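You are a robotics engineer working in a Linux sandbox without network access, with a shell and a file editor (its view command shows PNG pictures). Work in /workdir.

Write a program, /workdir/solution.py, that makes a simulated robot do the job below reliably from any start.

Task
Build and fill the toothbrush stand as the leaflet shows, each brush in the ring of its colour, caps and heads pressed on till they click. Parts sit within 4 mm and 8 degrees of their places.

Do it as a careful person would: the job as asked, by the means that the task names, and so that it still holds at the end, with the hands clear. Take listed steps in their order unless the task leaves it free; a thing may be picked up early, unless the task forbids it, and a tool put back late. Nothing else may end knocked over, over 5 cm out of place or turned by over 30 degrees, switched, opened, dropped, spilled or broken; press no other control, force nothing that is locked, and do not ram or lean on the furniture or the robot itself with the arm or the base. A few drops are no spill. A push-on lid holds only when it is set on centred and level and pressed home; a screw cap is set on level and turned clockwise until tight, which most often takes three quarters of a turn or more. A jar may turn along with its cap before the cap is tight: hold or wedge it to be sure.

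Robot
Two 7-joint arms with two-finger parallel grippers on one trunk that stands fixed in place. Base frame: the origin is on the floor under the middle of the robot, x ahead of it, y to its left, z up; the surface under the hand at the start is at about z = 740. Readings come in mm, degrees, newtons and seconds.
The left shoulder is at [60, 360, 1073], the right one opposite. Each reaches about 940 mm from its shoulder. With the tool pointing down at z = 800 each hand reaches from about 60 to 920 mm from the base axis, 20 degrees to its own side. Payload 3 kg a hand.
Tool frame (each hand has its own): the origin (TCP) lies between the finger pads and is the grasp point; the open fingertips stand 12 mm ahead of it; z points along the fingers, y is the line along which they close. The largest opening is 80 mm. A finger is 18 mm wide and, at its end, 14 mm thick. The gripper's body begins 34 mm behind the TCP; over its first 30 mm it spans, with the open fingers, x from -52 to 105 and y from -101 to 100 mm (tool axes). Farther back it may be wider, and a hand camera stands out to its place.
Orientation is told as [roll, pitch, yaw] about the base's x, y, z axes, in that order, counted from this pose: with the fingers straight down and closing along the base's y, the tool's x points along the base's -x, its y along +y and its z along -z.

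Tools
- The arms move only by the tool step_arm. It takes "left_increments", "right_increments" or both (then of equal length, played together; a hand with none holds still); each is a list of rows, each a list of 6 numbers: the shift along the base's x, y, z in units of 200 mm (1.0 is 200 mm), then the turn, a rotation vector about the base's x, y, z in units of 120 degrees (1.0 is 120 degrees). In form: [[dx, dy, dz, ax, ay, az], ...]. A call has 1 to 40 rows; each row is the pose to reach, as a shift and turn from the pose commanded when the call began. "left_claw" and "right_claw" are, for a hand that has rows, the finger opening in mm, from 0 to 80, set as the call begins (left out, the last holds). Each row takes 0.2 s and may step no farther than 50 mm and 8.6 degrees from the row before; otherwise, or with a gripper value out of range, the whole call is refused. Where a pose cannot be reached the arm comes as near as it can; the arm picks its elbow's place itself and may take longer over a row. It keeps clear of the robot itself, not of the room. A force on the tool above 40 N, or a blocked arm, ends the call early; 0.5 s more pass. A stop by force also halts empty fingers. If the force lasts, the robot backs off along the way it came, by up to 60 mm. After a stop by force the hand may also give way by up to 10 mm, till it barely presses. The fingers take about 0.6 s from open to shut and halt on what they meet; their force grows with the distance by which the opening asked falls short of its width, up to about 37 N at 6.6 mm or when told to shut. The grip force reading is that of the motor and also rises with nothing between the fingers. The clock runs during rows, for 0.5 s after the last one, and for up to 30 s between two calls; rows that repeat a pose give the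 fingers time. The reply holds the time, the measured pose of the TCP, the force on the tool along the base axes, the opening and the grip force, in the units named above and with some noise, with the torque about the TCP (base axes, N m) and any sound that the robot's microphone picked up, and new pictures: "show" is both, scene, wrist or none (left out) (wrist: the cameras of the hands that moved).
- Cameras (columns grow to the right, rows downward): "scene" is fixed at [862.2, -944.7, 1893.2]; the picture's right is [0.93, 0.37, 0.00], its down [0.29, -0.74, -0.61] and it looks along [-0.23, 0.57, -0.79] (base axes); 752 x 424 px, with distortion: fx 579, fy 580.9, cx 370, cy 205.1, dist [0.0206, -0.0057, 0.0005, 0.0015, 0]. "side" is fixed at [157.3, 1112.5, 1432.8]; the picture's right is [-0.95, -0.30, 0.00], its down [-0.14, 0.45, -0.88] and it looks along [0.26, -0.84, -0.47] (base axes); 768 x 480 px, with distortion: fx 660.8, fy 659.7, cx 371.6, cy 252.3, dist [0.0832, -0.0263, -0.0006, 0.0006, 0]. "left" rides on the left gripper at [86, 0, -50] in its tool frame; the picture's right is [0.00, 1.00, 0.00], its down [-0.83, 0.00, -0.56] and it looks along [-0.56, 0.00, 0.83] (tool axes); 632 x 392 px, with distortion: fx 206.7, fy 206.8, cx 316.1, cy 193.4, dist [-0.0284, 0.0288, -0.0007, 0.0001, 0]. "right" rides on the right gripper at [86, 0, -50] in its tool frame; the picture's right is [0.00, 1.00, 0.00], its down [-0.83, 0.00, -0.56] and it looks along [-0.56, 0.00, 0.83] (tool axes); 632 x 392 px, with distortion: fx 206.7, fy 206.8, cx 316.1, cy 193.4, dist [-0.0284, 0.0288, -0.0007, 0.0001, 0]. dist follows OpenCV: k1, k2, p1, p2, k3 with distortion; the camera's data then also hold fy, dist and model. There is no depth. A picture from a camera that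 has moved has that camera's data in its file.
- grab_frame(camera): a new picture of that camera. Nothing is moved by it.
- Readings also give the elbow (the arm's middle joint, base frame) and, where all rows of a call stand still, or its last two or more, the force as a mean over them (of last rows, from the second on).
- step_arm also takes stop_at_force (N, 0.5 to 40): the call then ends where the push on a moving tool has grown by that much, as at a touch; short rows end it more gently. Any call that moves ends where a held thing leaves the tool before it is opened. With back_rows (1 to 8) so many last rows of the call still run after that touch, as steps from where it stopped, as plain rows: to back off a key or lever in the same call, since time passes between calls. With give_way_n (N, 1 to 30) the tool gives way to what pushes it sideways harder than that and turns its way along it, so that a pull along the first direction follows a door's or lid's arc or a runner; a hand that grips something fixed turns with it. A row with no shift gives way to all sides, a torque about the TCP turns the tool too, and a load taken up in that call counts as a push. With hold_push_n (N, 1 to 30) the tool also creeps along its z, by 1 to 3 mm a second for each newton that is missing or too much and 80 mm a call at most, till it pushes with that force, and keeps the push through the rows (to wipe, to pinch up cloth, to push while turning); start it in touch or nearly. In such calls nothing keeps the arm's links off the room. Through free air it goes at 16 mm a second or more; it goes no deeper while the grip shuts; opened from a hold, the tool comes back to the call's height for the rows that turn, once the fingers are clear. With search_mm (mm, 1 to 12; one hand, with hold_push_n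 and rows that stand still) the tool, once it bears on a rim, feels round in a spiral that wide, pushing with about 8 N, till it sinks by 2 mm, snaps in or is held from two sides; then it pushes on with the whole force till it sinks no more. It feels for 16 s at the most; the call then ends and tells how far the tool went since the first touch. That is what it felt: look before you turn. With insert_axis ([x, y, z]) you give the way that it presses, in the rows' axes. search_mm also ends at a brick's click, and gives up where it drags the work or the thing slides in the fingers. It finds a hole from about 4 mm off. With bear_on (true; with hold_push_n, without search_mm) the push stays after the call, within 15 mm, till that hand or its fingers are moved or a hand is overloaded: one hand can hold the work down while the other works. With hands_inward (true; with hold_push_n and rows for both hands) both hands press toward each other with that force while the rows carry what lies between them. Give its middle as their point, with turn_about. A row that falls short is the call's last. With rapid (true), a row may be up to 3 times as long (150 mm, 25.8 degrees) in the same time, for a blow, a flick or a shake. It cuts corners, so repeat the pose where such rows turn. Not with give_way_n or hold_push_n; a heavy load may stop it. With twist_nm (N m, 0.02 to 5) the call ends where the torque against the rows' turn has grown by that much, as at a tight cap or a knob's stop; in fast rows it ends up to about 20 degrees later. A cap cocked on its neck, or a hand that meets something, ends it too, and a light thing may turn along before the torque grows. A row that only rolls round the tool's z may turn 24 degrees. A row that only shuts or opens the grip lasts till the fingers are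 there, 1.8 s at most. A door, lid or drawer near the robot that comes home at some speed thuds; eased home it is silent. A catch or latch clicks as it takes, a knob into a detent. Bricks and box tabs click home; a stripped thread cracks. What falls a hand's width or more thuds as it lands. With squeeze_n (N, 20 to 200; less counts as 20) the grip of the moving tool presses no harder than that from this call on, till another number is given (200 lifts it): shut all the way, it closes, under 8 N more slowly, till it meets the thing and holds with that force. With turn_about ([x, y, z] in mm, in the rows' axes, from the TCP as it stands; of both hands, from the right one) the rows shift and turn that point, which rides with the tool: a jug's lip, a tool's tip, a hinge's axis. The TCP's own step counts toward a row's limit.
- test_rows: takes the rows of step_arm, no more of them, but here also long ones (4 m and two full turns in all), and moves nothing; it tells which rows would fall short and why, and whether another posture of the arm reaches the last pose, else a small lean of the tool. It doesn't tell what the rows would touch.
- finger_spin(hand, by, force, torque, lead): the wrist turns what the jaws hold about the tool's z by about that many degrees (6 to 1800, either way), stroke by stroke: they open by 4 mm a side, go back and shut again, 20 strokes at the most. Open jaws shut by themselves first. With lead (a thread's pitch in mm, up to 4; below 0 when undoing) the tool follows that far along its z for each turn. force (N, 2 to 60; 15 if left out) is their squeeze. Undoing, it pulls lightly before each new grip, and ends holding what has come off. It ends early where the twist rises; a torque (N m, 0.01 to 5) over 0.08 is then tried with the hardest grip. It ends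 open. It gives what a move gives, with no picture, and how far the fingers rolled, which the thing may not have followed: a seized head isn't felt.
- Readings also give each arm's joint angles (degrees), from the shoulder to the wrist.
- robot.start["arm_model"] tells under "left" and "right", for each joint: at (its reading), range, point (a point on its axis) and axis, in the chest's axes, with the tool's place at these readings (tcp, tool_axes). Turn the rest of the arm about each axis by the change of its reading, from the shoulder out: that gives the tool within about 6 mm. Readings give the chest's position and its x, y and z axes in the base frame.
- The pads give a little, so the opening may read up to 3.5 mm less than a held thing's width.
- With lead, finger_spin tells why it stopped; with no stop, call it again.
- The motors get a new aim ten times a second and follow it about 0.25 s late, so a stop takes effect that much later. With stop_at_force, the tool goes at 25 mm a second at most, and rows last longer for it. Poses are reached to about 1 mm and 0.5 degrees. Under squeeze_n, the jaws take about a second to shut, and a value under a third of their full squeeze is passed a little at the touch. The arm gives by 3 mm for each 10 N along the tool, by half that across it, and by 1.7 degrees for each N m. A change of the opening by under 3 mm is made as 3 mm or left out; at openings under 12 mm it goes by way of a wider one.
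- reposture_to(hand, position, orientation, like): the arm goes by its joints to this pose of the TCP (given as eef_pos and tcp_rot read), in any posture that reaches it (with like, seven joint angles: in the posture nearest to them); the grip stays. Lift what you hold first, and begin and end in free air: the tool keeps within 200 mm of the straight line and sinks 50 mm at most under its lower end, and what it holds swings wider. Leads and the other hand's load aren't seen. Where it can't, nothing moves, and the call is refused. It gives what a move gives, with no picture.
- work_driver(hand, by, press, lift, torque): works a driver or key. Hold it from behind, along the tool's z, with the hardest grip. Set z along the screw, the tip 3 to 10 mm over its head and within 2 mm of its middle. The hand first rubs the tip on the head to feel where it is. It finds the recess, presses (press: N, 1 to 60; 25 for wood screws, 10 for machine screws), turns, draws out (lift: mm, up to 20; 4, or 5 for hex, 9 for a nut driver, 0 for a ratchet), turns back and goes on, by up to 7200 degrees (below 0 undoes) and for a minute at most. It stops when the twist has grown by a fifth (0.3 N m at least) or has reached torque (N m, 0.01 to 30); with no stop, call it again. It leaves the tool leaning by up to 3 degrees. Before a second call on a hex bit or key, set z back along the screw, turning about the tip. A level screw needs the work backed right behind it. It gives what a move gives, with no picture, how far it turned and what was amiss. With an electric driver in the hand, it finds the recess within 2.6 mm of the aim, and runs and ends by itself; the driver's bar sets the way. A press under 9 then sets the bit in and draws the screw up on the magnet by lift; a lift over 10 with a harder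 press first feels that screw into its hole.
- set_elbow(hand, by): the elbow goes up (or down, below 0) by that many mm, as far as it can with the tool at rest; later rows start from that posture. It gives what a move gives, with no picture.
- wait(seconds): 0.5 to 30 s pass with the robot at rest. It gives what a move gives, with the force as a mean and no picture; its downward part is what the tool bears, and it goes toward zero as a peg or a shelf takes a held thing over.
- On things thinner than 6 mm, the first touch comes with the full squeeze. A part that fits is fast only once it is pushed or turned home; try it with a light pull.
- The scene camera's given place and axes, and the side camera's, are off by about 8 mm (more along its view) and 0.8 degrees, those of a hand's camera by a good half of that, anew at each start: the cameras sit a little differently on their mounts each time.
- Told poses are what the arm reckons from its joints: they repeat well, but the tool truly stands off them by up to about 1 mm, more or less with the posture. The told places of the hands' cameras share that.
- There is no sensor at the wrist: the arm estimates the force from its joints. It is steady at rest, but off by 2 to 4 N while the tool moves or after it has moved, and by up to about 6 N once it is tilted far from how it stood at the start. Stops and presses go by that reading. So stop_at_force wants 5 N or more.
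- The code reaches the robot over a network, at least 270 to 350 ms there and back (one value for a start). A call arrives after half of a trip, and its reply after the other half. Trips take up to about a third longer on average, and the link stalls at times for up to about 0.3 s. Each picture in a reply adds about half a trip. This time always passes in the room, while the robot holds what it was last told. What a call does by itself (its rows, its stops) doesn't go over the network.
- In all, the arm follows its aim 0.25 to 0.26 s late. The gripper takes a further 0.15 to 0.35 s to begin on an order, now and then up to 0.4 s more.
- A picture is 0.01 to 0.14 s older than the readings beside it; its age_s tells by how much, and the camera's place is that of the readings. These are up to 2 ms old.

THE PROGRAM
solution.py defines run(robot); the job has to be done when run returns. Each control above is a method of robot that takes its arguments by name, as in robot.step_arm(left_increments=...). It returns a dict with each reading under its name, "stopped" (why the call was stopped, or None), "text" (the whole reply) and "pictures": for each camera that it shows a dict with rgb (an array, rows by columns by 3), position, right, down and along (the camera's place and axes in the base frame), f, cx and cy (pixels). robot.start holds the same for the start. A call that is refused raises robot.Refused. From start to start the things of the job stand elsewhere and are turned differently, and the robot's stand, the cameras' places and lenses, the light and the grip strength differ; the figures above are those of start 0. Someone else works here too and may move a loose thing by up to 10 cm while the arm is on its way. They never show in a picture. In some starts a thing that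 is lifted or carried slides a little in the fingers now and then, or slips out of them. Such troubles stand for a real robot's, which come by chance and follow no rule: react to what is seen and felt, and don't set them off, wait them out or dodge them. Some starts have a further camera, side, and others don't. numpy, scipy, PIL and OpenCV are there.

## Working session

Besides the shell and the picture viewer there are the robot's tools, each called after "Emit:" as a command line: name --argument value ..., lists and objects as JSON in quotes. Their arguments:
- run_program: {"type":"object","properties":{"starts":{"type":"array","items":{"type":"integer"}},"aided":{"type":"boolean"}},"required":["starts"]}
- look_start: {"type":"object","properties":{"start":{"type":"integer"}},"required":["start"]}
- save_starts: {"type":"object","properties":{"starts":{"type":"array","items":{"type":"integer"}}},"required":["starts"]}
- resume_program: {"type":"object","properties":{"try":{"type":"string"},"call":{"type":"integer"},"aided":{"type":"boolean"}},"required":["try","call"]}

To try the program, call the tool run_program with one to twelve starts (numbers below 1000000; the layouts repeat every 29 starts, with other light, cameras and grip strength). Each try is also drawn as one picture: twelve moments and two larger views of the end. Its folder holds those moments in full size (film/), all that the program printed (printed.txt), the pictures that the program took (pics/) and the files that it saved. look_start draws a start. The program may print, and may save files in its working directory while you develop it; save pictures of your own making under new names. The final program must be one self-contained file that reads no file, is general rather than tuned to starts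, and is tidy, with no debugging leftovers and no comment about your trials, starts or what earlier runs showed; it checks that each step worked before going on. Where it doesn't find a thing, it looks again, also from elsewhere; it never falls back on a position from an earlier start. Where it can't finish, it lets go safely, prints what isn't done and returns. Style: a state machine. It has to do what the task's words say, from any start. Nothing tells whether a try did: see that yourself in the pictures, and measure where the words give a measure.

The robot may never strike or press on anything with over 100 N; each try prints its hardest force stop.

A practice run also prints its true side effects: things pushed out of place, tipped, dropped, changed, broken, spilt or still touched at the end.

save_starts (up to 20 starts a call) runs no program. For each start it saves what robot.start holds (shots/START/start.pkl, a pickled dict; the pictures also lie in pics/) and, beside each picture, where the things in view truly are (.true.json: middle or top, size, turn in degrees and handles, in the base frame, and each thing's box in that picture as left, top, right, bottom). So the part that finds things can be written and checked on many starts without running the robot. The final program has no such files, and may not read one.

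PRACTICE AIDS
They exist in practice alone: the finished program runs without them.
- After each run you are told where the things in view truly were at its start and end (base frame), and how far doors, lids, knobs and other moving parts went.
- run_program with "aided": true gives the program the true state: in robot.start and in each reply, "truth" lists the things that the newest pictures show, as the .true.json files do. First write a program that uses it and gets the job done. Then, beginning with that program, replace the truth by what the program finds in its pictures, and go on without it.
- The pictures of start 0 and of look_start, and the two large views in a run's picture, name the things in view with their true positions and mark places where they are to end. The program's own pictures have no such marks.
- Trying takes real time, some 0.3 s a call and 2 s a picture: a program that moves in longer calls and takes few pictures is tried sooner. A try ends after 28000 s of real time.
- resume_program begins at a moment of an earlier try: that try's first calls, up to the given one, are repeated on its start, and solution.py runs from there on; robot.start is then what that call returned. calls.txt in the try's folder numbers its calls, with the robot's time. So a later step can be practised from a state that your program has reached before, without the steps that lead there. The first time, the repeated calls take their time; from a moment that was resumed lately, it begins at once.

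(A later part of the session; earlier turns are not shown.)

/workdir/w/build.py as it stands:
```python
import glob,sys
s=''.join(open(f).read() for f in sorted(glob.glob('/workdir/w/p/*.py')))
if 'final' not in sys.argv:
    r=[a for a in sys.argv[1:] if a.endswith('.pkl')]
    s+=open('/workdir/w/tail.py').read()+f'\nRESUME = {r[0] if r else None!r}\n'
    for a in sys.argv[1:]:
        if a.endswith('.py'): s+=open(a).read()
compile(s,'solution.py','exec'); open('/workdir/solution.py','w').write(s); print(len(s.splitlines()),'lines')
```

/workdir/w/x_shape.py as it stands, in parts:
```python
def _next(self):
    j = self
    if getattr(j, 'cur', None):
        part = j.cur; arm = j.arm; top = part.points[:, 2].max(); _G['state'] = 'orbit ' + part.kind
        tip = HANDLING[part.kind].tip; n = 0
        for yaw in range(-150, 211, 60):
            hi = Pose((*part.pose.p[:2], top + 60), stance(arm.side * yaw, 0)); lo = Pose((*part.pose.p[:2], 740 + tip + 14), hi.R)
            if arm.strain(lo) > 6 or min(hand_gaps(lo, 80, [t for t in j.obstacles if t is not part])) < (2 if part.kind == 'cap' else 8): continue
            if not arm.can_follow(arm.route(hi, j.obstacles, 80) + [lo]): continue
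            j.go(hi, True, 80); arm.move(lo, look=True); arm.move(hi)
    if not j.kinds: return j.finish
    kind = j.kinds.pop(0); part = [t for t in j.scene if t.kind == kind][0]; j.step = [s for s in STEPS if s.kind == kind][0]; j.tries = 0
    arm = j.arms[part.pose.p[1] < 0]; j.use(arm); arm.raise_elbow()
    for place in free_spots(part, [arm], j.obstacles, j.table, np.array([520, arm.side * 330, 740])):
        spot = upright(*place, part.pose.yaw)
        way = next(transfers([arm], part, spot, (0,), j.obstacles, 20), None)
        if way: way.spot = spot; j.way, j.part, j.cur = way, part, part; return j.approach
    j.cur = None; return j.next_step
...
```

```bash
cd /workdir/w; sed -i 's/arm = j.arms\[part.pose.p\[1\] < 0\]/arm = j.arms[int(part.pose.p[1] < 0)]/' x_shape.py; python3 build.py x_shape.py; cat p/30_search* p/40_arm*
```

```text
1601 lines


def template(thing):
    """Groups of points on a thing and round it, each with its paint, from the thing's place in plan."""
    if thing.kind == 'leaflet':
        sheet = Pose((0, 0, TABLE), thing.solids[0].pose.R)
        return [(PAINT['white'], sheet.apply(grid(spaced(-205, 205, 20), [0], [7]))),
                (PAINT['table'], grid(spaced(-205, 205, 20), [-8], [TABLE]))] \
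            + [(PAINT['white'], sheet.apply(grid([side * 202], [0], [7, 15, 30, 60]))) for side in (-1, 1)] \
            + [(PAINT['table'], grid([side * 220, side * 226], [0, 4], [TABLE])) for side in (-1, 1)]
    spread = thing.radius + 14
    plan = grid(*[np.linspace(-spread, spread, 91)] * 2, [0])
    found = []
    for way in ((0, 0, 1), (0.6, 0, 1), (-0.6, 0, 1), (0, 0.6, 1), (0, -0.6, 1)):
        eye = thing.centre + 3000 * np.array(way)
        rays = unit(thing.centre + plan - eye)
        depth, paint, _, owner = cast([thing], eye, rays)
        keep = owner == 0
        if not found:
            gap = cv2.distanceTransform((~keep).reshape(91, 91).astype(np.uint8), cv2.DIST_L2, 3).ravel()
            keep = keep | ((gap * spread / 45 > 5) & (gap * spread / 45 < 14))
        found.append(np.c_[eye + rays * depth[:, None] - thing.pose.p * (1, 1, 0), paint][keep])
    found = np.vstack(found)
    found = found[np.random.default_rng(0).permutation(len(found))]
    groups = [(paint, found[found[:, 3] == paint, :3]) for paint in range(len(PAINTS)) if paint not in VAGUE]
    return [(paint, points[:40]) for paint, points in groups if len(points) > 12]


class Plan:
    """The views' paints laid out on level planes over a part of the table, less the known things."""

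    def __init__(self, views, low, high, step, border=0.0, known=()):
        self.views, self.step, self.border = views, step, int(border / step) + 2
        self.weights = [view.usable * (1 - view.explained(list(known))) for view in views]
        self.low = np.array(low, float)
        self.shape = (np.subtract(high, low) / step).astype(int) + 1
        self.layers = {}

    def layer(self, z, paint):
        if (z, paint) not in self.layers:
            corner = np.r_[self.low - self.border * self.step, z]
            size = tuple(self.shape[::-1] + 2 * self.border)
            total = np.full((*size[::-1], 2), (0.1, 0.4), np.float32)
            for view, weight in zip(self.views, self.weights):
                local = view.camera.R.T @ np.c_[(0, self.step, 0), (self.step, 0, 0), corner - view.eye]
                mapping = np.vstack([view.focal[:, None] * local[:2] + view.centre[:, None] * local[2], local[2]])
                if z < view.eye[2] - 30:
                    total += cv2.warpPerspective(np.dstack([view.paints[paint] * weight, weight]), mapping, size,
                                                 flags=cv2.INTER_LINEAR | cv2.WARP_INVERSE_MAP)
            self.layers[z, paint] = total[..., 0] / total[..., 1]
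        return self.layers[z, paint]

    def scores(self, groups, yaw):
        """For each cell, how well the template fits there when turned by yaw."""
        product = np.ones(self.shape, np.float32)
        for paint, points in groups:
            total = np.zeros(self.shape, np.float32)
            cells = np.round((points @ turn('z', yaw).T)[:, :2] / self.step).astype(int) + self.border
            for (i, j), z in zip(cells, np.round(points[:, 2] / 5) * 5):
                total += self.layer(z, paint)[i:i + self.shape[0], j:j + self.shape[1]]
            product *= total / len(points)
        return product ** (1 / len(groups))


def table_extent(views):
    """The near right and the far left corner of the table."""
    plan = Plan(views, (100, -900), (1300, 900), 5.0)
    top = cv2.morphologyEx((plan.layer(TABLE, PAINT['table']) > 0.5).astype(np.uint8), cv2.MORPH_OPEN, np.ones((9, 9)))
    cells = np.argwhere(top) - plan.border
    return plan.low + cells.min(0) * plan.step, plan.low + cells.max(0) * plan.step


def candidates(views, thing, known, low, high, step, yaws, count):
    """The likeliest poses in a part of the table, for a thing at its present height and lean."""
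    groups = template(thing)
    plan = Plan(views, low, high, step, max(length(points[:, :2]).max() for _, points in groups), known)
    best, best_yaw = np.zeros(plan.shape, np.float32), np.zeros(plan.shape)
    for yaw in yaws:
        score = plan.scores(groups, yaw)
        best_yaw[score > best] = yaw
        best = np.maximum(best, score)
    size = 2 * int(10 / step) + 1
    cells = np.argwhere(best >= cv2.dilate(best, np.ones((size, size), np.uint8)))
    cells = cells[np.argsort(-best[tuple(cells.T)])[:count]]
    return [Pose((*(plan.low + cell * step), thing.pose.p[2]), turn('z', best_yaw[tuple(cell)]) @ thing.pose.R)
            for cell in cells]


def coverage(views, thing, scene):
    """The share of a thing's visible surface that shows the right paint, for its worst main paint."""
    paints, values = [], []
    for view in views:
        things = [thing] + [other for other in scene + view.load if other is not thing]
        ball = grid(*[np.linspace(-1, 1, 41)] * 2) * thing.radius
        points = thing.centre + ball @ view.camera.R[:, :2].T
        points = points[view.shows(points)]
        if len(points):
            _, paint, _, owner = cast(things, view.eye, unit(points - view.eye))
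            column, row = np.round(view.project(points[owner == 0])).astype(int).T
            paints.append(paint[owner == 0])
            values.append(view.paints[paints[-1], row, column] > 0.25)
    paints, values = np.concatenate(paints + [[]]), np.concatenate(values + [[]])
    main = [paint for paint in np.unique(paints) if (paints == paint).mean() > 0.15 and paint not in VAGUE]
    return min([values[paints == paint].mean() for paint in main], default=0.0)


def belief(views, thing, scene):
    """From 0 to 1, how well the views bear out that the thing is where its pose says."""
    return quality(views, thing, scene)[0] * min(1.0, coverage(views, thing, scene) / 0.7)


def search(views, thing, scene, low, high, step=4.0, yaws=None, count=6, freedom=STANDING):
    """Looks for a thing between the corners low and high. Gives the best belief and its pose."""
    start, results = thing.pose, [(0.0, thing.pose)]
    others = [other for other in scene if other is not thing]
    if yaws is None:
        is_round = all(solid.is_round for solid in thing.solids) and (start.lean < 20 or start.lean > 160)
        yaws = [0] if is_round else spaced(0, 360, min(12.0, np.degrees(7 / thing.radius)))
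    for pose in candidates(views, thing, others, low, high, step, yaws, count):
        thing.pose = pose
        if all(other.distance(thing.centre[None])[0] > 2 for other in others):
            adjust(views, {thing: freedom}, others, (7, 4, 3, 2))
            results.append((belief(views, thing, others), thing.pose))
    thing.pose = start
    return max(results, key=lambda result: result[0])


def as_one(group):
    """One rigid thing made of things that stand together, in the frame of the first."""
    anchor = group[0].pose.inverse()
    return Thing(group[0].kind, group[0].pose,
                 solids=[solid.moved(anchor * member.pose) for member in group for solid in member.solids])


def search_group(views, group, scene, low, high):
    """Looks for things that stand together. Gives the belief and the first one's pose."""
    whole = as_one(group)
    whole.pose = Pose(whole.pose.p)
    yaws = spaced(-135, -45, 1.2) if whole.kind == 'leaflet' else None
    return search(views, whole, [thing for thing in scene if thing not in group], low, high, yaws=yaws)


def expected_groups():
    """The things of the job, in the groups in which they are laid out."""
    def at(kind, x=0, y=0, z=0, colour='white'):
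        return Thing(kind, upright(x, y, TABLE + z), colour)

    places = (-75, -25, 25, 75)
    groups = [[at('base')], [at('rest'), at('shelf', z=17)], [at('holder'), at('board', -30, 0, 5), at('board', 30, 0, 5)],
              [at('leaflet')], [at('rack')] + [at(kind, x, y, 6, 'unknown') for kind, y in (('handle', 20), ('head', -29))
                                               for x in places]]
    groups += [[at(kind)] for kind in ('cup', 'cup', 'dispenser', 'timer', 'cap', 'cap')]
    for group in groups:
        for thing in group:
            thing.group = group
    return groups


def assign_colours(views, things, scene):
    """Gives four handles, or four heads, the four colours in the way that the views show best."""
    votes = np.zeros((len(things), len(COLOURS)))
    for view, (index, thing) in itertools.product(views, enumerate(things)):
        band = next(solid for solid in thing.solids if solid.paint == PAINT[thing.colour])
        points = thing.pose.apply(grid([-4, 0, 4], [-4, 0, 4], np.linspace(band.z0, band.z1, 9)))
        points = points[view.shows(points)]
        if len(points):
            _, paint, _, owner = cast(scene, view.eye, unit(points - view.eye))
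            pixels = view.project(points[(owner == scene.index(thing)) & (paint == band.paint)])
            column, row = np.round(pixels).astype(int).T
            votes[index] += [view.paints[PAINT[colour], row, column].sum() for colour in COLOURS]
    shares = votes / (votes.sum(1, keepdims=True) + 1)
    order = max(itertools.permutations(range(len(COLOURS))), key=lambda o: shares[np.arange(len(o)), o].sum())
    for thing, index in zip(things, order):
        thing.colour, thing.solids = COLOURS[index], model(thing.kind, COLOURS[index])


# --------------------------------------------------------------------------------- arms

FINGERS_DOWN = np.diag([-1.0, 1.0, -1.0])
FINGER_TIP, FINGER_HALF_WIDTH = 12.4, 9.0
CAMERA_PLACE, CAMERA_WAY = np.array([86.0, 0.0, -50.0]), np.array([-0.56, 0.0, 0.83])
WRIST_BACK, WRIST_OFFSET, WRIST_REACH = 207.0, 88.0, 719.0


class Slipped(Exception):
    """The held part has left the fingers."""


class Blocked(Exception):
    """The arm did not get where it was sent."""


def stance(yaw, tilt=0.0, skew=0.0):
    """The tool's axes: heading yaw, tilted about its closing line (camera up) and skewed across it."""
    return turn('z', yaw) @ turn('y', tilt) @ turn('x', skew) @ FINGERS_DOWN


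def heading(tool):
    return np.degrees(np.arctan2(-tool.R[0, 1], tool.R[1, 1]))


@functools.cache
def hand_body():
    return Thing('hand', Pose(), solids=[
        box(-50, -34, 23, 101, 'grey'), box(-100, -50, 31, 101, 'grey'), box(-82, -46, 11, 16, 'dark', -41),
        box(-12, 12, 12, 12, 'dark', 97, z=-67, R=turn('y', -34)), box(-30, 30, 6, 6, 'dark', 58, z=-84, R=turn('y', 67)),
        box(-113, -100, 45, 45, 'grey'), rod(-310, -113, 90, 90, 'grey')])


@functools.cache
def hand_fingers(opening):
    half = opening / 2
    return Thing('fingers', Pose(), solids=[solid for side in (-1, 1) for solid in (
        box(-7, FINGER_TIP, FINGER_HALF_WIDTH, 7, 'dark', y=side * (half + 7)),
        box(-10, 10, FINGER_HALF_WIDTH, 3.6, 'grey', y=side * (half + 16.7), z=-14.5, R=turn('x', side * 34)),
        box(-34, -22, 10, 7.5, 'grey', y=side * (half + 18.7)))])


def hand_gaps(tool, opening, things):
    """How far the hand's body and its fingers stay from the things and the table."""
    gaps = []
    for piece in (hand_body(), hand_fingers(round(opening))):
        piece.pose = tool
        gaps.append(min(piece.clearance(things), piece.points[:, 2].min() - TABLE))
    return gaps


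class Arm:
    def __init__(self, robot, name):
        self.robot, self.name, self.side = robot, name, 1 if name == 'left' else -1
        joints = robot.start['arm_model'][name]
        chest = Pose(robot.start['chest position'], np.transpose(robot.start['chest axes']))
        self.shoulder = chest.apply(joints['point'][1])
        self.roll_range = sorted(np.multiply(joints['range'][6], -np.sign(joints['axis'][0][2])))
        self.lens, self.part, self.in_hand, self.held_width = Lens(), None, None, 0.0
        self.read(robot.start)
        self.aim = self.pose

    def read(self, reply):
        angles = reply[f'{self.name}_tcp_rot']
        self.pose = Pose(reply[f'{self.name}_eef_pos'], turn('xyz', angles) @ FINGERS_DOWN)
        self.opening, self.stopped = reply[f'{self.name}_width'], reply.get('stopped')
        self.joints = reply[f'{self.name}_joint angles']
        if self.part:
            self.part.pose = self.pose * self.in_hand

    def hold(self, part):
        self.part, self.in_hand, self.held_width = part, self.pose.inverse() * part.pose, self.opening

    def roll(self, tool):
        """The last joint's angle at that pose, and the tool's heading counted on from it."""
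        out = tool.p - WRIST_BACK * tool.R[:, 2] - self.shoulder
        bearing, middle = np.degrees(np.arctan2(out[1], out[0])), np.mean(self.roll_range)
        roll = wrap(heading(tool) - bearing - middle) + middle
        return roll, bearing + roll

    def strain(self, tool):
        """A cost for how near a pose, and the way up from it, come to the arm's limits."""
        spare = np.inf
        for lift in (0, 120):
            out = tool.p + lift * UP - WRIST_BACK * tool.R[:, 2] - self.shoulder
            along = out @ tool.R[:, 2]
            spare = min(spare, WRIST_REACH - np.hypot(length(out - along * tool.R[:, 2]) - WRIST_OFFSET, along))
        roll = self.roll(tool)[0]
        roll_spare, inner = min(roll - self.roll_range[0], self.roll_range[1] - roll), length(out[:2])
        if spare < 5 or roll_spare < 9 or inner < 215:
            return np.inf
        return max(0, 45 - spare) / 12 + max(0, 25 - roll_spare) / 10 + max(0, 320 - inner) / 30

    def between(self, start, goal, step, angle):
        """Poses from start to goal, turning the way that the last joint allows."""
        swing = self.roll(goal)[1] - self.roll(start)[1]
        if abs(wrap(swing)) < 8:
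            swing = wrap(swing)
        rest = to_vector(turn('z', -swing) @ goal.R @ start.R.T)
        count = max(1, int(np.ceil(max(length(goal.p - start.p) / step, np.hypot(swing, length(rest)) / angle))))
        return [Pose(start.p + share * (goal.p - start.p), turn('z', share * swing) @ from_vector(share * rest) @ start.R)
                for share in np.arange(1, count + 1) / count]

    def through(self, goals, step, angle):
        return [self.between(start, goal, step, angle) for start, goal in zip([self.pose] + goals, goals)]

    def rows(self, poses):
        return [[*map(float, (pose.p - self.pose.p) / 200), *map(float, to_vector(pose.R @ self.pose.R.T) / 120)]
                for pose in poses]

    def can_follow(self, goals):
        """Asks the robot whether the tool can go through these poses in turn."""
        poses = sum(self.through(goals, 400, 60), [])
        try:
            reply = self.robot.test_rows(**{f'{self.name}_increments': self.rows(poses)})
        except self.robot.Refused:
            return True
        return not any('fall short' in key and value for key, value in reply.items())

    def call(self, poses, look=False, claw=None, **options):
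        """One call of step_arm. Gives its reply, with a View under 'view' if asked to look."""
        if claw is not None:
            options[f'{self.name}_claw'] = float(claw)
        reply = dict(self.robot.step_arm(**{f'{self.name}_increments': self.rows(poses)}, **options,
                                         show='wrist' if look else 'none'))
        self.read(reply)
        self.aim = self.pose if self.stopped else poses[-1]
        if self.part and (self.opening < 0.5 * self.held_width or 'left the tool' in (self.stopped or '')):
            self.part = None
            raise Slipped
        if look:
            reply['view'] = View(reply['pictures'][self.name], self.pose, self.opening, self.lens, self.part)
        return reply

    def move(self, *goals, step=None, look=False, claw=None):
        """Goes through free air by way of these poses. Gives a View from the last if asked."""
        legs = self.through(list(goals), step or (32 if self.part else 46), 7.8)
        poses = [pose for leg in legs for pose in leg + leg[-1:]][:None if look else -1]
        while poses:
            turned = np.cumsum([length(to_vector(b.R @ a.R.T)) for a, b in zip([self.pose] + poses, poses)])
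            count = min(40, int((turned < 170).sum()))
            reply = self.call(poses[:count], look and count >= len(poses), claw)
            if self.stopped or length(self.pose.p - self.aim.p) > 12:
                self.aim = self.pose
                raise Blocked
            poses = self.between(self.pose, poses[count], 46, 7.8) + poses[count + 1:] if poses[count:] else []
            claw = None
        return reply.get('view')

    def feel(self, goal, force, step):
        """Goes towards a pose in short steps and stops at a touch. Gives the sounds heard."""
        heard = ''
        while True:
            poses = self.between(self.pose, goal, step, 2.0)
            heard += str(self.call(poses[:40], stop_at_force=force).get('heard') or '')
            if self.stopped or len(poses) <= 40 or length(self.pose.p - self.aim.p) > 4:
                return heard

    def unload(self):
        """Takes back whatever push is left after a touch."""
        if length(self.aim.p - self.pose.p) > 1.0:
            self.call([self.pose.shifted(self.pose.p - self.aim.p)])
            self.aim = self.pose

    def grip(self, opening, squeeze=200, look=False):
        if opening > self.opening:
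            self.part = None
        return self.call([self.pose] * 2, look, opening, squeeze_n=squeeze).get('view')

    def raise_elbow(self):
        """Brings the elbow back up if it has swung out to the side."""
        if abs(self.joints[2]) > 40:
            self.read(self.robot.set_elbow(hand=self.name, by=300))
            self.aim = self.pose

    def look(self):
        return self.call([self.pose], look=True)['view']

    def route(self, goal, things, opening=None):
        """Up, across and down to a pose: as low as keeps the hand and its load clear of the things."""
        others = [thing for thing in things if thing is not self.part]
        opening, best = max(self.opening, opening or 0), (-np.inf, None)
        for pull, height in itertools.product((0, 120), np.arange(min(self.pose.p[2], goal.p[2]), 1130, 20)):
            start, end = (pose.raised(max(0, height - pose.p[2])) for pose in (self.pose, goal))
            way = [start] + [pose.shifted((-pull, 0, 0)) for pose in (start, end) if pull] + [end]
            least = np.inf
            for tool in (tool for a, b in zip(way, way[1:]) for tool in [a] + self.between(a, b, 25, 12)):
                least = min(least, *hand_gaps(tool, opening, others), self.load_gap(tool, others))
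                if least < best[0]:
                    break
            if least > best[0]:
                best = least, way + [goal]
            if least > 20:
                break
        way = [self.pose] + best[1]
        return [b for a, b in zip(way, way[1:]) if b is goal or length(b.p - a.p) + length(to_vector(b.R @ a.R.T)) > 1]

    def load_gap(self, tool, things):
        if not self.part:
            return np.inf
        pose, self.part.pose = self.part.pose, tool * self.in_hand
        gap = min(self.part.clearance(things), self.part.points[:, 2].min() - TABLE)
        self.part.pose = pose
        return gap

    @property
    def home(self):
        return Pose((360, self.side * 680, 1090), stance(self.side * 20))

    def viewpoints(self, point, distance, things):
        """Free poses from which the camera has a point in the middle of its picture, the easiest first."""
        found = []
        for yaw, tilt in itertools.product(range(-180, 180, 20), (20, 5, -12)):
            axes = stance(yaw, tilt)
            tool = Pose(point - axes @ (CAMERA_PLACE + distance * CAMERA_WAY), axes)
            cost = self.strain(tool) + abs(tilt - 20) / 30
            if cost < 4 and min(hand_gaps(tool, 80, things)) > 20:
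                found.append((cost + abs(self.roll(tool)[1] - self.roll(self.pose)[1]) / 300, tool))
        return [tool for _, tool in sorted(found, key=lambda entry: entry[0])]
```

```bash
cd /workdir/w; cat p/50_plan* p/60_job*
```

```text
# ----------------------------------------------------------------------------- planning

Handling = collections.namedtuple('Handling', 'tip widths squeeze entry symmetry clicks')
ANY_WAY = range(-180, 180, 15)
# tip: the fingertips' height on the part; widths: the part's width for each heading of the tool
# on it; entry: how far over its seat it first meets its counterpart; symmetry: turns that look alike.
HANDLING = {
    'board': Handling(40, {90: 10, -90: 10, 0: 44, 180: 44}, 200, 10, (0, 180), False),
    'shelf': Handling(0, {0: 44, 180: 44}, 200, 20, (0,), False),
    'cap': Handling(3, dict.fromkeys(ANY_WAY, 20), 200, 10, ANY_WAY, True),
    'handle': Handling(86, {a: 26 for a in ANY_WAY if 45 <= abs(a) <= 135}, 200, 68, (0,), False),
    'head': Handling(24, {a: 12 for a in ANY_WAY if 45 <= abs(a) <= 135}, 200, 16, (0,), True),
    'timer': Handling(50, dict.fromkeys(ANY_WAY, 24), 200, 10, ANY_WAY, False),
    'dispenser': Handling(76, dict.fromkeys(ANY_WAY, 31), 200, 10, ANY_WAY, False),
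    'cup': Handling(50, dict.fromkeys(ANY_WAY, 47), 25, 9, ANY_WAY, False)}
TILTS = (0, -7, 7, -14, 14, -21, 21, -28, 28, 35)


class Transfer:
    """One way to take a part to a seat: the arm, the tool's pose on the part and the part's turn there."""

    def __init__(self, arm, part, grasp, width, spin, cost):
        self.arm, self.part, self.grasp, self.width, self.spin, self.cost = arm, part, grasp, width, spin, cost
        self.opening = width + (12 if part.kind in ('handle', 'shelf') else 20)
        self.spot = None

    def seated(self, seat):
        return seat * Pose(R=turn('z', self.spin))


def grasps(part):
    """The tool's possible poses on a standing part, each with the width there and a cost."""
    handling = HANDLING[part.kind]
    tip = max(handling.tip, TABLE + 2.8 - part.pose.p[2])
    skews = (0, -7, 7, -13, 13) if part.kind == 'shelf' else (0,)
    for (yaw, width), tilt, skew in itertools.product(handling.widths.items(), TILTS, skews):
        axes = stance(yaw, tilt, skew)
        height = tip + (FINGER_TIP, FINGER_HALF_WIDTH) @ np.abs(axes[2, [2, 0]])
        cost = abs(tilt) / 7 + max(0, -tilt) / 20 + (12 + abs(skew) / 2 if skew else 0)
        if part.kind == 'board' and width > 10:
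            cost += 4
        if part.kind in ('handle', 'head'):
            cost += abs(yaw - 90) / 200 if yaw > 0 else 1.2
        yield Pose((0, 0, height), axes), width, cost


def crowding(tool, opening, things):
    """A cost for how near the hand comes to other things."""
    body, fingers = hand_gaps(tool, opening, things)
    return np.inf if body < 3 or fingers < 1.5 else max(0, 16 - body) / 4 + max(0, 7 - fingers) / 2


def transfers(arms, part, seat, spins, scene, limit=np.inf):
    """The ways to take a part to a seat, the best first."""
    others, queue, known = [thing for thing in scene if thing is not part], [], {}

    def remembered(function, subject, tool, *more):
        key = (subject, *np.round(tool.p), *np.round(tool.R.ravel(), 2) + 0.0)
        if key not in known:
            known[key] = function(tool, *more)
        return known[key]

    seats = {spin: seat * Pose(R=turn('z', spin)) for spin in spins}
    for arm, (grasp, width, cost) in itertools.product(arms, grasps(part)):
        pick = part.pose * grasp
        cost += arm.strain(pick) + max(0, -arm.side * pick.p[1]) / 300
        for spin in spins if cost < limit else ():
            place = seats[spin] * grasp
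            strain, swing = remembered(lambda tool: (arm.strain(tool), arm.roll(tool)[1]), arm, place)
            total = cost + strain + abs(swing - remembered(arm.roll, arm.name, pick)[1]) / 400 + abs(swing) / 900
            if total < limit:
                queue.append((total, len(queue), False, Transfer(arm, part, grasp, width, spin, total)))
    heapq.heapify(queue)
    while queue:
        _, number, checked, way = heapq.heappop(queue)
        if checked:
            yield way
            continue
        for tool in (part.pose * way.grasp, seats[way.spin] * way.grasp):
            if way.cost < limit:
                way.cost += remembered(crowding, way.opening, tool, way.opening, others)
        if way.cost < limit:
            heapq.heappush(queue, (way.cost, number, True, way))


def free_spots(part, arms, scene, table, near):
    """Upright poses of a part on bare table with room round them, those in easy reach first."""
    others = [thing for thing in scene if thing is not part]
    low, high = table
    places = grid(np.arange(low[0] + 60, high[0] - 250, 30), np.arange(low[1] + 150, high[1] - 150, 30), [TABLE])
    column = np.min([thing.distance(places + UP * height) for thing in others for height in (5, 50)], 0)
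    far = np.max([length((places - arm.shoulder)[:, :2]) for arm in arms], 0)
    close = np.min([length((places - arm.shoulder)[:, :2]) for arm in arms], 0)
    cost = np.maximum(0, 120 - column) / 15 + np.maximum(0, far - 680) / 25 + np.maximum(0, 380 - close) / 25 \
        + length((places - near)[:, :2]) / 250
    chosen = []
    for index in np.argsort(cost):
        if column[index] > 50 and all(length(places[index] - other) > 70 for other in chosen):
            chosen.append(places[index])
    return chosen[:10]


def stopovers(arms, part, seat, scene, table):
    """Ways to stand a part on the table so that it can be taken on to its seat from there."""
    start, found = part.pose, []
    turns = range(-180, 180, 30) if len(HANDLING[part.kind].symmetry) < 3 else (0,)
    for place in free_spots(part, arms, scene, table, start.p):
        for yaw in turns:
            spot = part.pose = upright(*place, yaw)
            fits = part.clearance(scene) > 20 and (part.points[:, :2] > table[0] + 15).all()
            onward = fits and next(transfers(arms, part, seat, HANDLING[part.kind].symmetry, scene, 30), None)
            part.pose = start
            first = onward and next(transfers(arms, part, spot, ANY_WAY if len(turns) == 1 else (0,), scene, 30), None)
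            if first:
                first.spot, first.cost = spot, first.cost + onward.cost + STOPOVER_COST
                found.append(first)
        if len(found) >= min(6, 2 * len(turns)):
            break
    return sorted(found, key=lambda way: way.cost)


STOPOVER_COST = 6


# ---------------------------------------------------------------------------------- job

Step = collections.namedtuple('Step', 'kind colour place')
# The leaflet's steps in their order, each with the place of the part's foot on the base.
STEPS = ([Step('board', 'white', (x, 40, 8)) for x in (-122, 122)] + [Step('shelf', 'white', (0, 40, 66))]
         + [Step('cap', 'white', (x, 40, 76)) for x in (-122, 122)]
         + [Step(kind, colour, (x, 40, z)) for kind, z in (('handle', 8), ('head', 120)) for colour, x in RINGS.items()]
         + [Step('timer', 'white', (28, -36, 8)), Step('dispenser', 'white', (-28, -36, 8))]
         + [Step('cup', 'white', (x, -36, 18)) for x in (-96, 96)])
RESTS_ON = {'shelf': 'board', 'cap': 'board', 'handle': 'shelf', 'head': 'handle'}
# Rounds of places to look over the table from: x, y, heading and tilt for the left hand.
OUTLOOKS = (((470, 480, 0, 20), (560, 340, 60, 15), (620, 330, 0, 5), (560, 220, -70, 15), (400, 130, 0, 20)),
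            ((420, 560, -40, 15), (660, 480, -30, 0), (640, 100, 20, 0), (380, 60, 50, 20)))
OUTLOOK_HEIGHT = 1090
SURE = 0.45
CLOSE_UP = (3, 3, 0.7, 0.05, 0.05, 0.3)
MOST_TRIES = 7


class GiveUp(Exception):
    """The present step cannot be done."""


class Job:
    """The state machine: each state is a method that gives the next state."""

    def __init__(self, robot):
        self.robot = robot
        self.arms = [Arm(robot, name) for name in ('left', 'right')]
        self.unseen = expected_groups()
        self.base = self.unseen[0][0]
        self.scene, self.walls, self.table = [], [], None
        self.todo, self.placed = list(STEPS), {}
        self.views, self.rounds, self.tries, self.inspections = [], 0, 0, 0
        self.arm, self.step, self.way, self.part, self.sought = self.arms[0], None, None, None, None
        self.failed_ways, self.misses, self.heard = [], 0, ''

    def run(self):
        state = self.survey
        while state:
            try:
                state = state()
            except Slipped:
                state = self.slipped
            except (Blocked, self.robot.Refused):
                state = self.back_off
            except GiveUp:
                state = self.skip

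    # ------------------------------------------------------------------ helpers

    @property
    def obstacles(self):
        return self.scene + self.walls

    @property
    def handling(self):
        return HANDLING[self.part.kind]

    def count_try(self):
        self.tries += 1
        if self.tries > MOST_TRIES:
            raise GiveUp

    def go(self, goal, look=False, claw=None):
        return self.arm.move(*self.arm.route(goal, self.obstacles, claw), look=look, claw=claw)

    def use(self, arm):
        if arm is not self.arm:
            self.go(self.arm.home)
            self.arm = arm

    def look_round(self, point, distance, count):
        """Views of a point from headings well apart."""
        views = []
        for _ in range(count):
            tools = [tool for tool in self.arm.viewpoints(point, distance, self.obstacles)
                     if all(abs(wrap(heading(tool) - heading(view.tool))) > 55 for view in views)]
            for tool in tools[:4]:
                if self.arm.can_follow(self.arm.route(tool, self.obstacles, 80)):
                    views.append(self.go(tool, look=True, claw=80))
                    break
        return views

    def calibrate(self, groups):
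        wholes = [as_one(group) for group in groups]
        adjust(self.views, dict.fromkeys(wholes, STANDING), wholes, (7, 5, 4, 3, 2, 1.5), calibrate=True)
        for group, whole in zip(groups, wholes):
            group[0].carry_to(whole.pose)

    def track(self, views, thing, freedom=CLOSE_UP):
        """Refits a thing that should be near its known pose, and tells whether it is."""
        start = thing.pose
        adjust(views, {thing: freedom}, self.scene)
        found = quality(views, thing, self.scene)[0] > 0.4
        if not found:
            thing.pose = start
        return found

    def guides(self):
        """The placed parts that the present part goes on to."""
        kind, _, (x, _, _) = self.step
        return [part for step, part in self.placed.items() if step.kind == RESTS_ON.get(kind)
                and ('shelf' in (kind, step.kind) or step.place[0] == x)]

    def seat(self):
        """The pose in which the present step's part is to end."""
        seat, guides = self.base.pose * Pose(self.step.place), self.guides()
        if not guides:
            return seat
        if self.step.kind == 'handle':
            points = guides[0].pose.apply([(self.step.place[0], 0, 10)])
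        else:
            points = np.array([guide.pose.apply((0, 0, guide.solids[-1 if guide.kind == 'board' else -2].z1))
                               for guide in guides])
        yaw = seat.yaw
        if len(points) == 2:
            yaw += wrap(np.degrees(np.arctan2(*(points[1] - points[0])[1::-1])) - yaw, 180)
        rise = np.mean([guide.pose.p[2] - guide.height for guide in guides])
        return upright(*points.mean(0)[:2], TABLE + self.step.place[2] + rise, yaw)

    def target(self):
        return self.way.seated(self.way.spot or self.seat())

    @property
    def entry(self):
        return 0 if self.way.spot else self.handling.entry

    def tool_for(self, height):
        """The tool's pose that has the held part at this height over its target."""
        return self.target().raised(height) * self.arm.in_hand.inverse()

    def height(self):
        return self.part.pose.p[2] - self.target().p[2]

    def headroom(self, tool):
        """How far the tool has to rise for the fingers to be over the part."""
        return self.part.points[:, 2].max() - tool.p[2] + FINGER_TIP + 2

    # ------------------------------------------------------------------- states

    def survey(self):
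        """Looks over the whole table with both hands."""
        for arm in self.arms:
            arm.move(arm.pose.raised(max(0, OUTLOOK_HEIGHT - arm.pose.p[2])), claw=80)
        self.arms[1].move(self.arms[1].home)
        for arm in self.arms:
            for x, y, yaw, tilt in OUTLOOKS[self.rounds % len(OUTLOOKS)]:
                tool = Pose((x, arm.side * y, OUTLOOK_HEIGHT), stance(arm.side * yaw, tilt))
                self.views.append(arm.move(tool, look=True))
            arm.move(arm.home)
        self.rounds += 1
        return self.identify

    def identify(self):
        """Finds the things in the survey's views: first large ones, which calibrate the cameras."""
        low, high = self.table = table_extent(self.views)
        self.walls = [Thing('wall', upright(high[0] + 60, 0, TABLE), solids=[box(0, 700, 50, 900, 'grey')])]
        if self.base not in self.scene:
            for group in self.unseen[:3]:
                group[0].carry_to(search_group(self.views, group, self.scene, low + 20, high - 20)[1])
            self.calibrate(self.unseen[:3])
        for group in list(self.unseen):
            share, pose = search_group(self.views, group, self.scene, low + 20, high - 20)
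            if share > SURE:
                group[0].carry_to(pose)
                self.unseen.remove(group)
                self.scene += group
                for kind in ('handle', 'head') if group[0].kind == 'rack' else ():
                    assign_colours(self.views, [thing for thing in group if thing.kind == kind], self.scene)
        if self.unseen and self.rounds < len(OUTLOOKS):
            return self.survey
        return self.refine if self.base in self.scene else self.finish

    def refine(self):
        """Calibrates both cameras on near views of the base."""
        for arm in self.arms[::-1]:
            self.use(arm)
            self.views += self.look_round(self.base.pose.p, 230, 4)
        self.calibrate([thing.group for thing in self.scene if thing is thing.group[0] and thing.kind != 'leaflet'])
        return self.next_step

    def next_step(self):
        if not self.todo:
            return self.inspect
        self.step, self.tries, self.failed_ways = self.todo.pop(0), 0, []
        return self.plan

    def plan(self):
        """Picks the part, the arm and the grip for the present step."""
        self.count_try()
        self.arm.raise_elbow()
        for thing in self.base.group:
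            thing.level()
        parts = [thing for thing in self.scene if (thing.kind, thing.colour) == self.step[:2]
                 and thing not in self.placed.values()]
        seat, spins = self.seat(), HANDLING[self.step.kind].symmetry
        direct = heapq.merge(*(transfers(self.arms, part, seat, spins, self.obstacles, 40) for part in parts),
                             key=lambda way: way.cost)
        ways = list(itertools.islice(direct, 20))
        if not ways or ways[0].cost > 10:
            ways += [way for part in parts for way in stopovers(self.arms, part, seat, self.obstacles, self.table)]
        for way in sorted(ways, key=lambda way: way.cost):
            pick, place = way.part.pose * way.grasp, way.seated(way.spot or seat) * way.grasp
            if any(arm is way.arm and abs(wrap(yaw - heading(pick))) < 20 for arm, yaw in self.failed_ways):
                continue
            self.use(way.arm)
            over = [tool.raised(max(pick.p[2], place.p[2]) + 100 - tool.p[2]) for tool in (pick, place)]
            if self.arm.can_follow(self.arm.route(over[0], self.obstacles) + [pick] + over + [place]):
                self.way, self.part = way, way.part
                return self.approach
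        raise GiveUp

    def approach(self):
        """Comes down over the part, measuring it on the way."""
        part, self.views = self.part, []
        for gap in (60, 10):
            tool = part.pose * self.way.grasp
            goal = tool.raised(self.headroom(tool) + gap)
            self.views.append(self.arm.move(goal, look=True) if self.views else self.go(goal, True, self.way.opening))
            if not self.track(self.views[-1:], part):
                self.sought = part
                return self.find
        adjust(self.views, {part: CLOSE_UP}, self.scene, (2, 1.5))
        return self.grasp

    def grasp(self):
        """Lowers the fingers round the part, shuts them and measures how it sits between them."""
        arm, part, over = self.arm, self.part, self.arm.pose
        tool = part.pose * self.way.grasp
        arm.move(Pose((*tool.p[:2], over.p[2] - 6), tool.R))
        arm.feel(tool, 10, 3.5)
        if not arm.stopped:
            self.views.append(arm.look())
            if self.track(self.views[-1:], part):
                adjust(self.views, {part: CLOSE_UP}, self.scene, (2, 1.5))
                view = arm.grip(0, self.handling.squeeze, look=True)
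                if abs(arm.opening - self.way.width) < 4:
                    adjust([view], {part: (0.1, 2, 0.03, 0.3, 0.05, 1)}, self.scene, frame=arm.pose)
                    self.scene.remove(part)
                    part.join([])
                    arm.hold(part)
                    self.misses, self.heard = 0, ''
                    return self.carry
                arm.grip(self.way.opening)
        arm.move(over.raised(40))
        self.sought = part
        return self.find

    def carry(self):
        self.views = [self.go(self.tool_for(self.entry + 40), look=True)]
        return self.align

    def measure(self):
        """Refits the held part in the last view, and what it goes on to in all."""
        view = self.views[-1]
        load = view.load[0]
        before = view.project(load.points)
        adjust([view], {load: (0.05, 0.05, 5, 0.05, 8, 0.05)}, self.scene, (8, 5, 3, 2, 1.5), frame=view.tool)
        if np.percentile(length(view.project(load.points) - before), 80) > 3:
            self.arm.in_hand = view.tool.inverse() * load.pose
            self.part.pose = self.arm.pose * self.arm.in_hand
        if self.way.spot:
            return
        for anchor in (thing for thing in self.base.group if thing.kind in ('base', 'shelf')):
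            start = anchor.pose
            if quality(self.views, anchor, self.scene)[1] > 80 and self.track(self.views, anchor):
                pose, anchor.pose = anchor.pose, start
                for thing in self.base.group:
                    if thing is anchor or thing.height > anchor.height:
                        thing.pose = pose * start.inverse() * thing.pose
        for guide in self.guides():
            if guide.kind != 'shelf' and quality(self.views, guide, self.scene)[1] > 20:
                self.track(self.views, guide, (0.5, 0.5, 0.2, 0.3, 0.3, 0.3))

    def align(self):
        """Brings the part right over its counterpart."""
        self.measure()
        self.views.append(self.arm.move(self.tool_for(self.entry + 7), look=True))
        self.measure()
        return self.insert

    def insert(self):
        """Brings the part to rest just over the way in, as often as it takes to be exact."""
        arm, goal, error = self.arm, self.tool_for(self.entry + 2), np.zeros(3)
        for allowed in (0.35, 0.4, 0.45, 0.55, 0.7):
            aim = goal.shifted(error / 2)
            arm.call([aim.shifted((2.5, 2.5, 5))] + [aim.raised(height) for height in (4, 3, 2, 1, 0)])
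            error = (self.part.pose.p - self.target().p) * (1, 1, 0)
            if length(error) < allowed:
                break
        return self.lower

    def lower(self):
        """Lowers the part till it bears on something."""
        self.heard += self.arm.feel(self.arm.pose.raised(-self.height() - 7), 8, 1.2 if self.entry < 30 else 2.0)
        if self.handling.clicks and not self.way.spot and self.height() < self.entry - 2.5:
            return self.press
        return self.release if self.height() < 2.5 else self.missed

    def missed(self):
        """The part stands on a rim: by turns it feels for the way in and is measured anew."""
        arm, height = self.arm, self.height()
        self.misses += 1
        if self.misses > 5:
            raise GiveUp
        if self.misses % 2:
            reply = arm.call([arm.pose] * 3, hold_push_n=10, search_mm=3, insert_axis=[0, 0, -1])
            self.heard += str(reply.get('heard') or '')
            if self.height() < height - 1.8:
                return self.lower
        self.views = [arm.move(arm.pose.raised(self.entry + 35 - self.height()), look=True)]
        return self.align

    def press(self):
        """Presses a cap or a head on till it clicks."""
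        for force in (26, 33):
            if 'snap' not in self.heard:
                self.heard += self.arm.feel(self.arm.pose.raised(-self.height() - 14), force, 1.0)
        return self.release if 'snap' in self.heard or self.height() < 0.5 else self.missed

    def release(self):
        arm, part = self.arm, self.part
        arm.unload()
        target = self.target()
        arm.grip(self.way.opening)
        part.pose, part.height = target, TABLE + (0 if self.way.spot else self.step.place[2])
        self.scene.append(part)
        return self.verify

    def verify(self):
        """Draws the hand off the part and checks where the part has stayed."""
        arm, part, target = self.arm, self.part, self.part.pose
        over = arm.pose.raised(self.headroom(arm.pose))
        self.views = [arm.move(over.raised(gap), look=True, step=15) for gap in (8, 50)]
        self.sought = part
        if not self.track(self.views, part, (3, 3, 3, 2, 2, 2)):
            return self.find
        if self.way.spot:
            part.level()
            return self.plan
        error = target.inverse() * part.pose
        if length(error.p) > 3.2 or length(to_vector(error.R)) > 7:
            return self.plan
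        part.join(self.base.group)
        self.placed[self.step] = part
        return self.next_step

    def find(self):
        """Looks for a part that is not where it was thought to be."""
        part = self.sought
        self.count_try()
        self.views = self.look_round(part.pose.p * (1, 1, 0) + TABLE * UP, 300, 3)
        group = part.group
        if len(group) == 1:
            part.height = TABLE
            part.level()
        middle = group[0].pose.p[:2]
        low, high = np.maximum(middle - 150, self.table[0]), np.minimum(middle + 150, self.table[1])
        share, pose = search_group(self.views, group, self.scene, low, high)
        if share < SURE:
            self.scene.remove(part)
            raise GiveUp
        group[0].carry_to(pose)
        return self.plan

    def slipped(self):
        """The part has fallen out of the fingers."""
        self.arm.move(self.arm.pose.raised(40), claw=80)
        self.scene.append(self.part)
        self.sought = self.part
        return self.find

    def back_off(self):
        """The arm was held up: it rises and tries again."""
        arm = self.arm
        try:
            arm.move(arm.pose.raised(40))
        except (Blocked, self.robot.Refused):
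            pass
        if self.step is None:
            return self.finish
        self.count_try()
        if arm.part:
            return self.carry
        self.failed_ways.append((arm, heading(arm.pose)))
        return self.plan

    def skip(self):
        """Gives up the present step, and with it those that need it."""
        return self.finish

    def inspect(self):
        return self.finish

    def finish(self):
        """Takes both hands away and tells what is not done."""
        try:
            self.go(self.arm.home)
        except (Blocked, self.robot.Refused):
            print('A hand could not be taken back to its place.')
        for step in STEPS:
            if step not in self.placed:
                print(f'Not done: the {step.colour} {step.kind} at x = {step.place[0]:.0f} on the base.')


def run(robot):
    Job(robot).run()
```

Emit:
run_program --starts '[101,103]' --aided true

```text
start 101: the program ran to its end; ended at 440 s after 206 calls; force stops 0; side effects: none; picture: runs/013_start101/film.png
truly, at the start (base frame, mm): bamboo base middle [509.0, -2.0, 753.0], turned -95.0 degrees; side board middle [448.0, 316.0, 784.0], turned -91.0 degrees; rinsing cup middle [353.0, -109.0, 775.0], turned -109.0 degrees; side board middle [447.0, 256.0, 784.0], turned -91.0 degrees; rinsing cup middle [359.0, 184.0, 775.0], turned 112.0 degrees; brush shelf middle [603.0, 304.0, 762.0], turned -81.0 degrees; pink brush handle middle [646.0, -354.0, 810.0], turned -92.0 degrees; green brush handle middle [649.0, -254.0, 810.0], turned -92.0 degrees; blue brush handle middle [644.0, -404.0, 810.0], turned -92.0 degrees; orange brush handle middle [647.0, -304.0, 810.0], turned -92.0 degrees; toothpaste dispenser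 middle [361.0, -436.0, 789.0], turned -74.0 degrees; sand timer middle [388.0, -254.0, 774.0], turned 40.0 degrees; pin cap middle [399.0, 110.0, 747.0], turned -92.0 degrees; pin cap middle [503.0, 389.0, 747.0], turned -61.0 degrees; pink brush head middle [597.0, -302.0, 778.0], turned -92.0 degrees; green brush head middle [594.0, -402.0, 778.0], turned -92.0 degrees
truly, at the end (base frame, mm): bamboo base middle [509.0, -2.0, 753.0], turned -95.0 degrees; side board middle [448.0, 316.0, 784.0], turned -91.0 degrees; rinsing cup middle [570.0, -546.0, 775.0], turned -114.0 degrees; side board middle [447.0, 256.0, 784.0], turned -91.0 degrees; rinsing cup middle [359.0, 184.0, 775.0], turned 112.0 degrees; brush shelf middle [603.0, 304.0, 762.0], turned -81.0 degrees; pink brush handle middle [646.0, -354.0, 810.0], turned -92.0 degrees; green brush handle middle [649.0, -254.0, 810.0], turned -92.0 degrees; blue brush handle middle [644.0, -404.0, 810.0], turned -92.0 degrees; orange brush handle middle [647.0, -304.0, 810.0], turned -92.0 degrees; toothpaste dispenser middle [445.0, -458.0, 789.0], turned -74.0 degrees; sand timer middle [447.0, -306.0, 774.0], turned 40.0 degrees; pin cap middle [419.0, 505.0, 747.0], turned -92.0 degrees; pin cap middle [503.0, 389.0, 747.0], turned -61.0 degrees; pink brush head middle [597.0, -302.0, 778.0], turned -92.0 degrees; green brush head middle [594.0, -402.0, 778.0], turned -92.0 degrees
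slipped #198 head ; find #199 head ; skip #205 head ; Not done: the white board at x = -122 on the base.
Not done: the white board at x = 122 on the base.
Not done: the white shelf at x = 0 on the base.
Not done: the white cap at x = -122 on the base.
Not done: the white cap at x = 122 on the base.
Not done: the pink handle at x = -78 on the base.
Not done: the green handle at x = -26 on the base.
Not done: the blue handle at x = 26 on the base.
Not done: the orange handle at x = 78 on the base.
Not done: the pink head at x = -78 on the base.
Not done: the green head at x = -26 on the base.
Not done: the blue head at x = 26 on the base.
Not done: the orange head at x = 78 on the base.
Not done: the white timer at x = 28 on the base.
Not done: the white dispenser at x = -28 on the base.
Not done: the white cup at x = -96 on the base.
Not done: the white cup at x = 96 on the base.
| placed 0 calls 206 cpu 25

start 103: the program ran to its end; ended at 568 s after 286 calls; force stops 0; side effects: none; picture: runs/013_start103/film.png
truly, at the start (base frame, mm): bamboo base middle [487.0, 18.0, 753.0], turned -4.0 degrees; side board middle [553.0, 268.0, 784.0], turned -93.0 degrees; rinsing cup middle [697.0, 71.0, 775.0], turned -77.0 degrees; side board middle [550.0, 208.0, 784.0], turned -93.0 degrees; rinsing cup middle [439.0, 277.0, 775.0], turned 24.0 degrees; brush shelf middle [680.0, 361.0, 762.0], turned -99.0 degrees; pink brush handle middle [725.0, -320.0, 810.0], turned -80.0 degrees; green brush handle middle [709.0, -221.0, 810.0], turned -80.0 degrees; blue brush handle middle [734.0, -369.0, 810.0], turned -80.0 degrees; orange brush handle middle [717.0, -270.0, 810.0], turned -80.0 degrees; toothpaste dispenser middle [466.0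, -271.0, 789.0], turned -125.0 degrees; sand timer middle [581.0, -120.0, 774.0], turned 156.0 degrees; pin cap middle [391.0, 141.0, 747.0], turned -53.0 degrees; pin cap middle [766.0, 165.0, 747.0], turned -144.0 degrees; pink brush head middle [667.0, -279.0, 778.0], turned -80.0 degrees; green brush head middle [684.0, -377.0, 778.0], turned -80.0 degrees
truly, at the end (base frame, mm): bamboo base middle [487.0, 18.0, 753.0], turned -4.0 degrees; side board middle [410.0, 505.0, 779.0], turned -93.0 degrees; rinsing cup middle [697.0, 71.0, 775.0], turned -77.0 degrees; side board middle [549.0, 208.0, 784.0], turned -94.0 degrees; rinsing cup middle [506.0, 382.0, 775.0], turned 29.0 degrees; brush shelf middle [680.0, 361.0, 762.0], turned -99.0 degrees; pink brush handle middle [725.0, -319.0, 810.0], turned -80.0 degrees; green brush handle middle [621.0, -515.0, 804.0], turned -81.0 degrees; blue brush handle middle [734.0, -369.0, 810.0], turned -80.0 degrees; orange brush handle middle [717.0, -270.0, 810.0], turned -81.0 degrees; toothpaste dispenser middle [471.0, -275.0, 789.0], turned -125.0 degrees; sand timer middle [529.0, -396.0, 774.0], turned 156.0 degrees; pin cap middle [530.0, 535.0, 747.0], turned -53.0 degrees; pin cap middle [766.0, 165.0, 747.0], turned -144.0 degrees; pink brush head middle [668.0, -278.0, 778.0], turned -81.0 degrees; green brush head middle [684.0, -377.0, 778.0], turned -81.0 degrees
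slipped #116 cup ; find #117 cup ; Not done: the white board at x = -122 on the base.
Not done: the white board at x = 122 on the base.
Not done: the white shelf at x = 0 on the base.
Not done: the white cap at x = -122 on the base.
Not done: the white cap at x = 122 on the base.
Not done: the pink handle at x = -78 on the base.
Not done: the green handle at x = -26 on the base.
Not done: the blue handle at x = 26 on the base.
Not done: the orange handle at x = 78 on the base.
Not done: the pink head at x = -78 on the base.
Not done: the green head at x = -26 on the base.
Not done: the blue head at x = 26 on the base.
Not done: the orange head at x = 78 on the base.
Not done: the white timer at x = 28 on the base.
Not done: the white dispenser at x = -28 on the base.
Not done: the white cup at x = -96 on the base.
Not done: the white cup at x = 96 on the base.
| placed 0 calls 286 cpu 27
```

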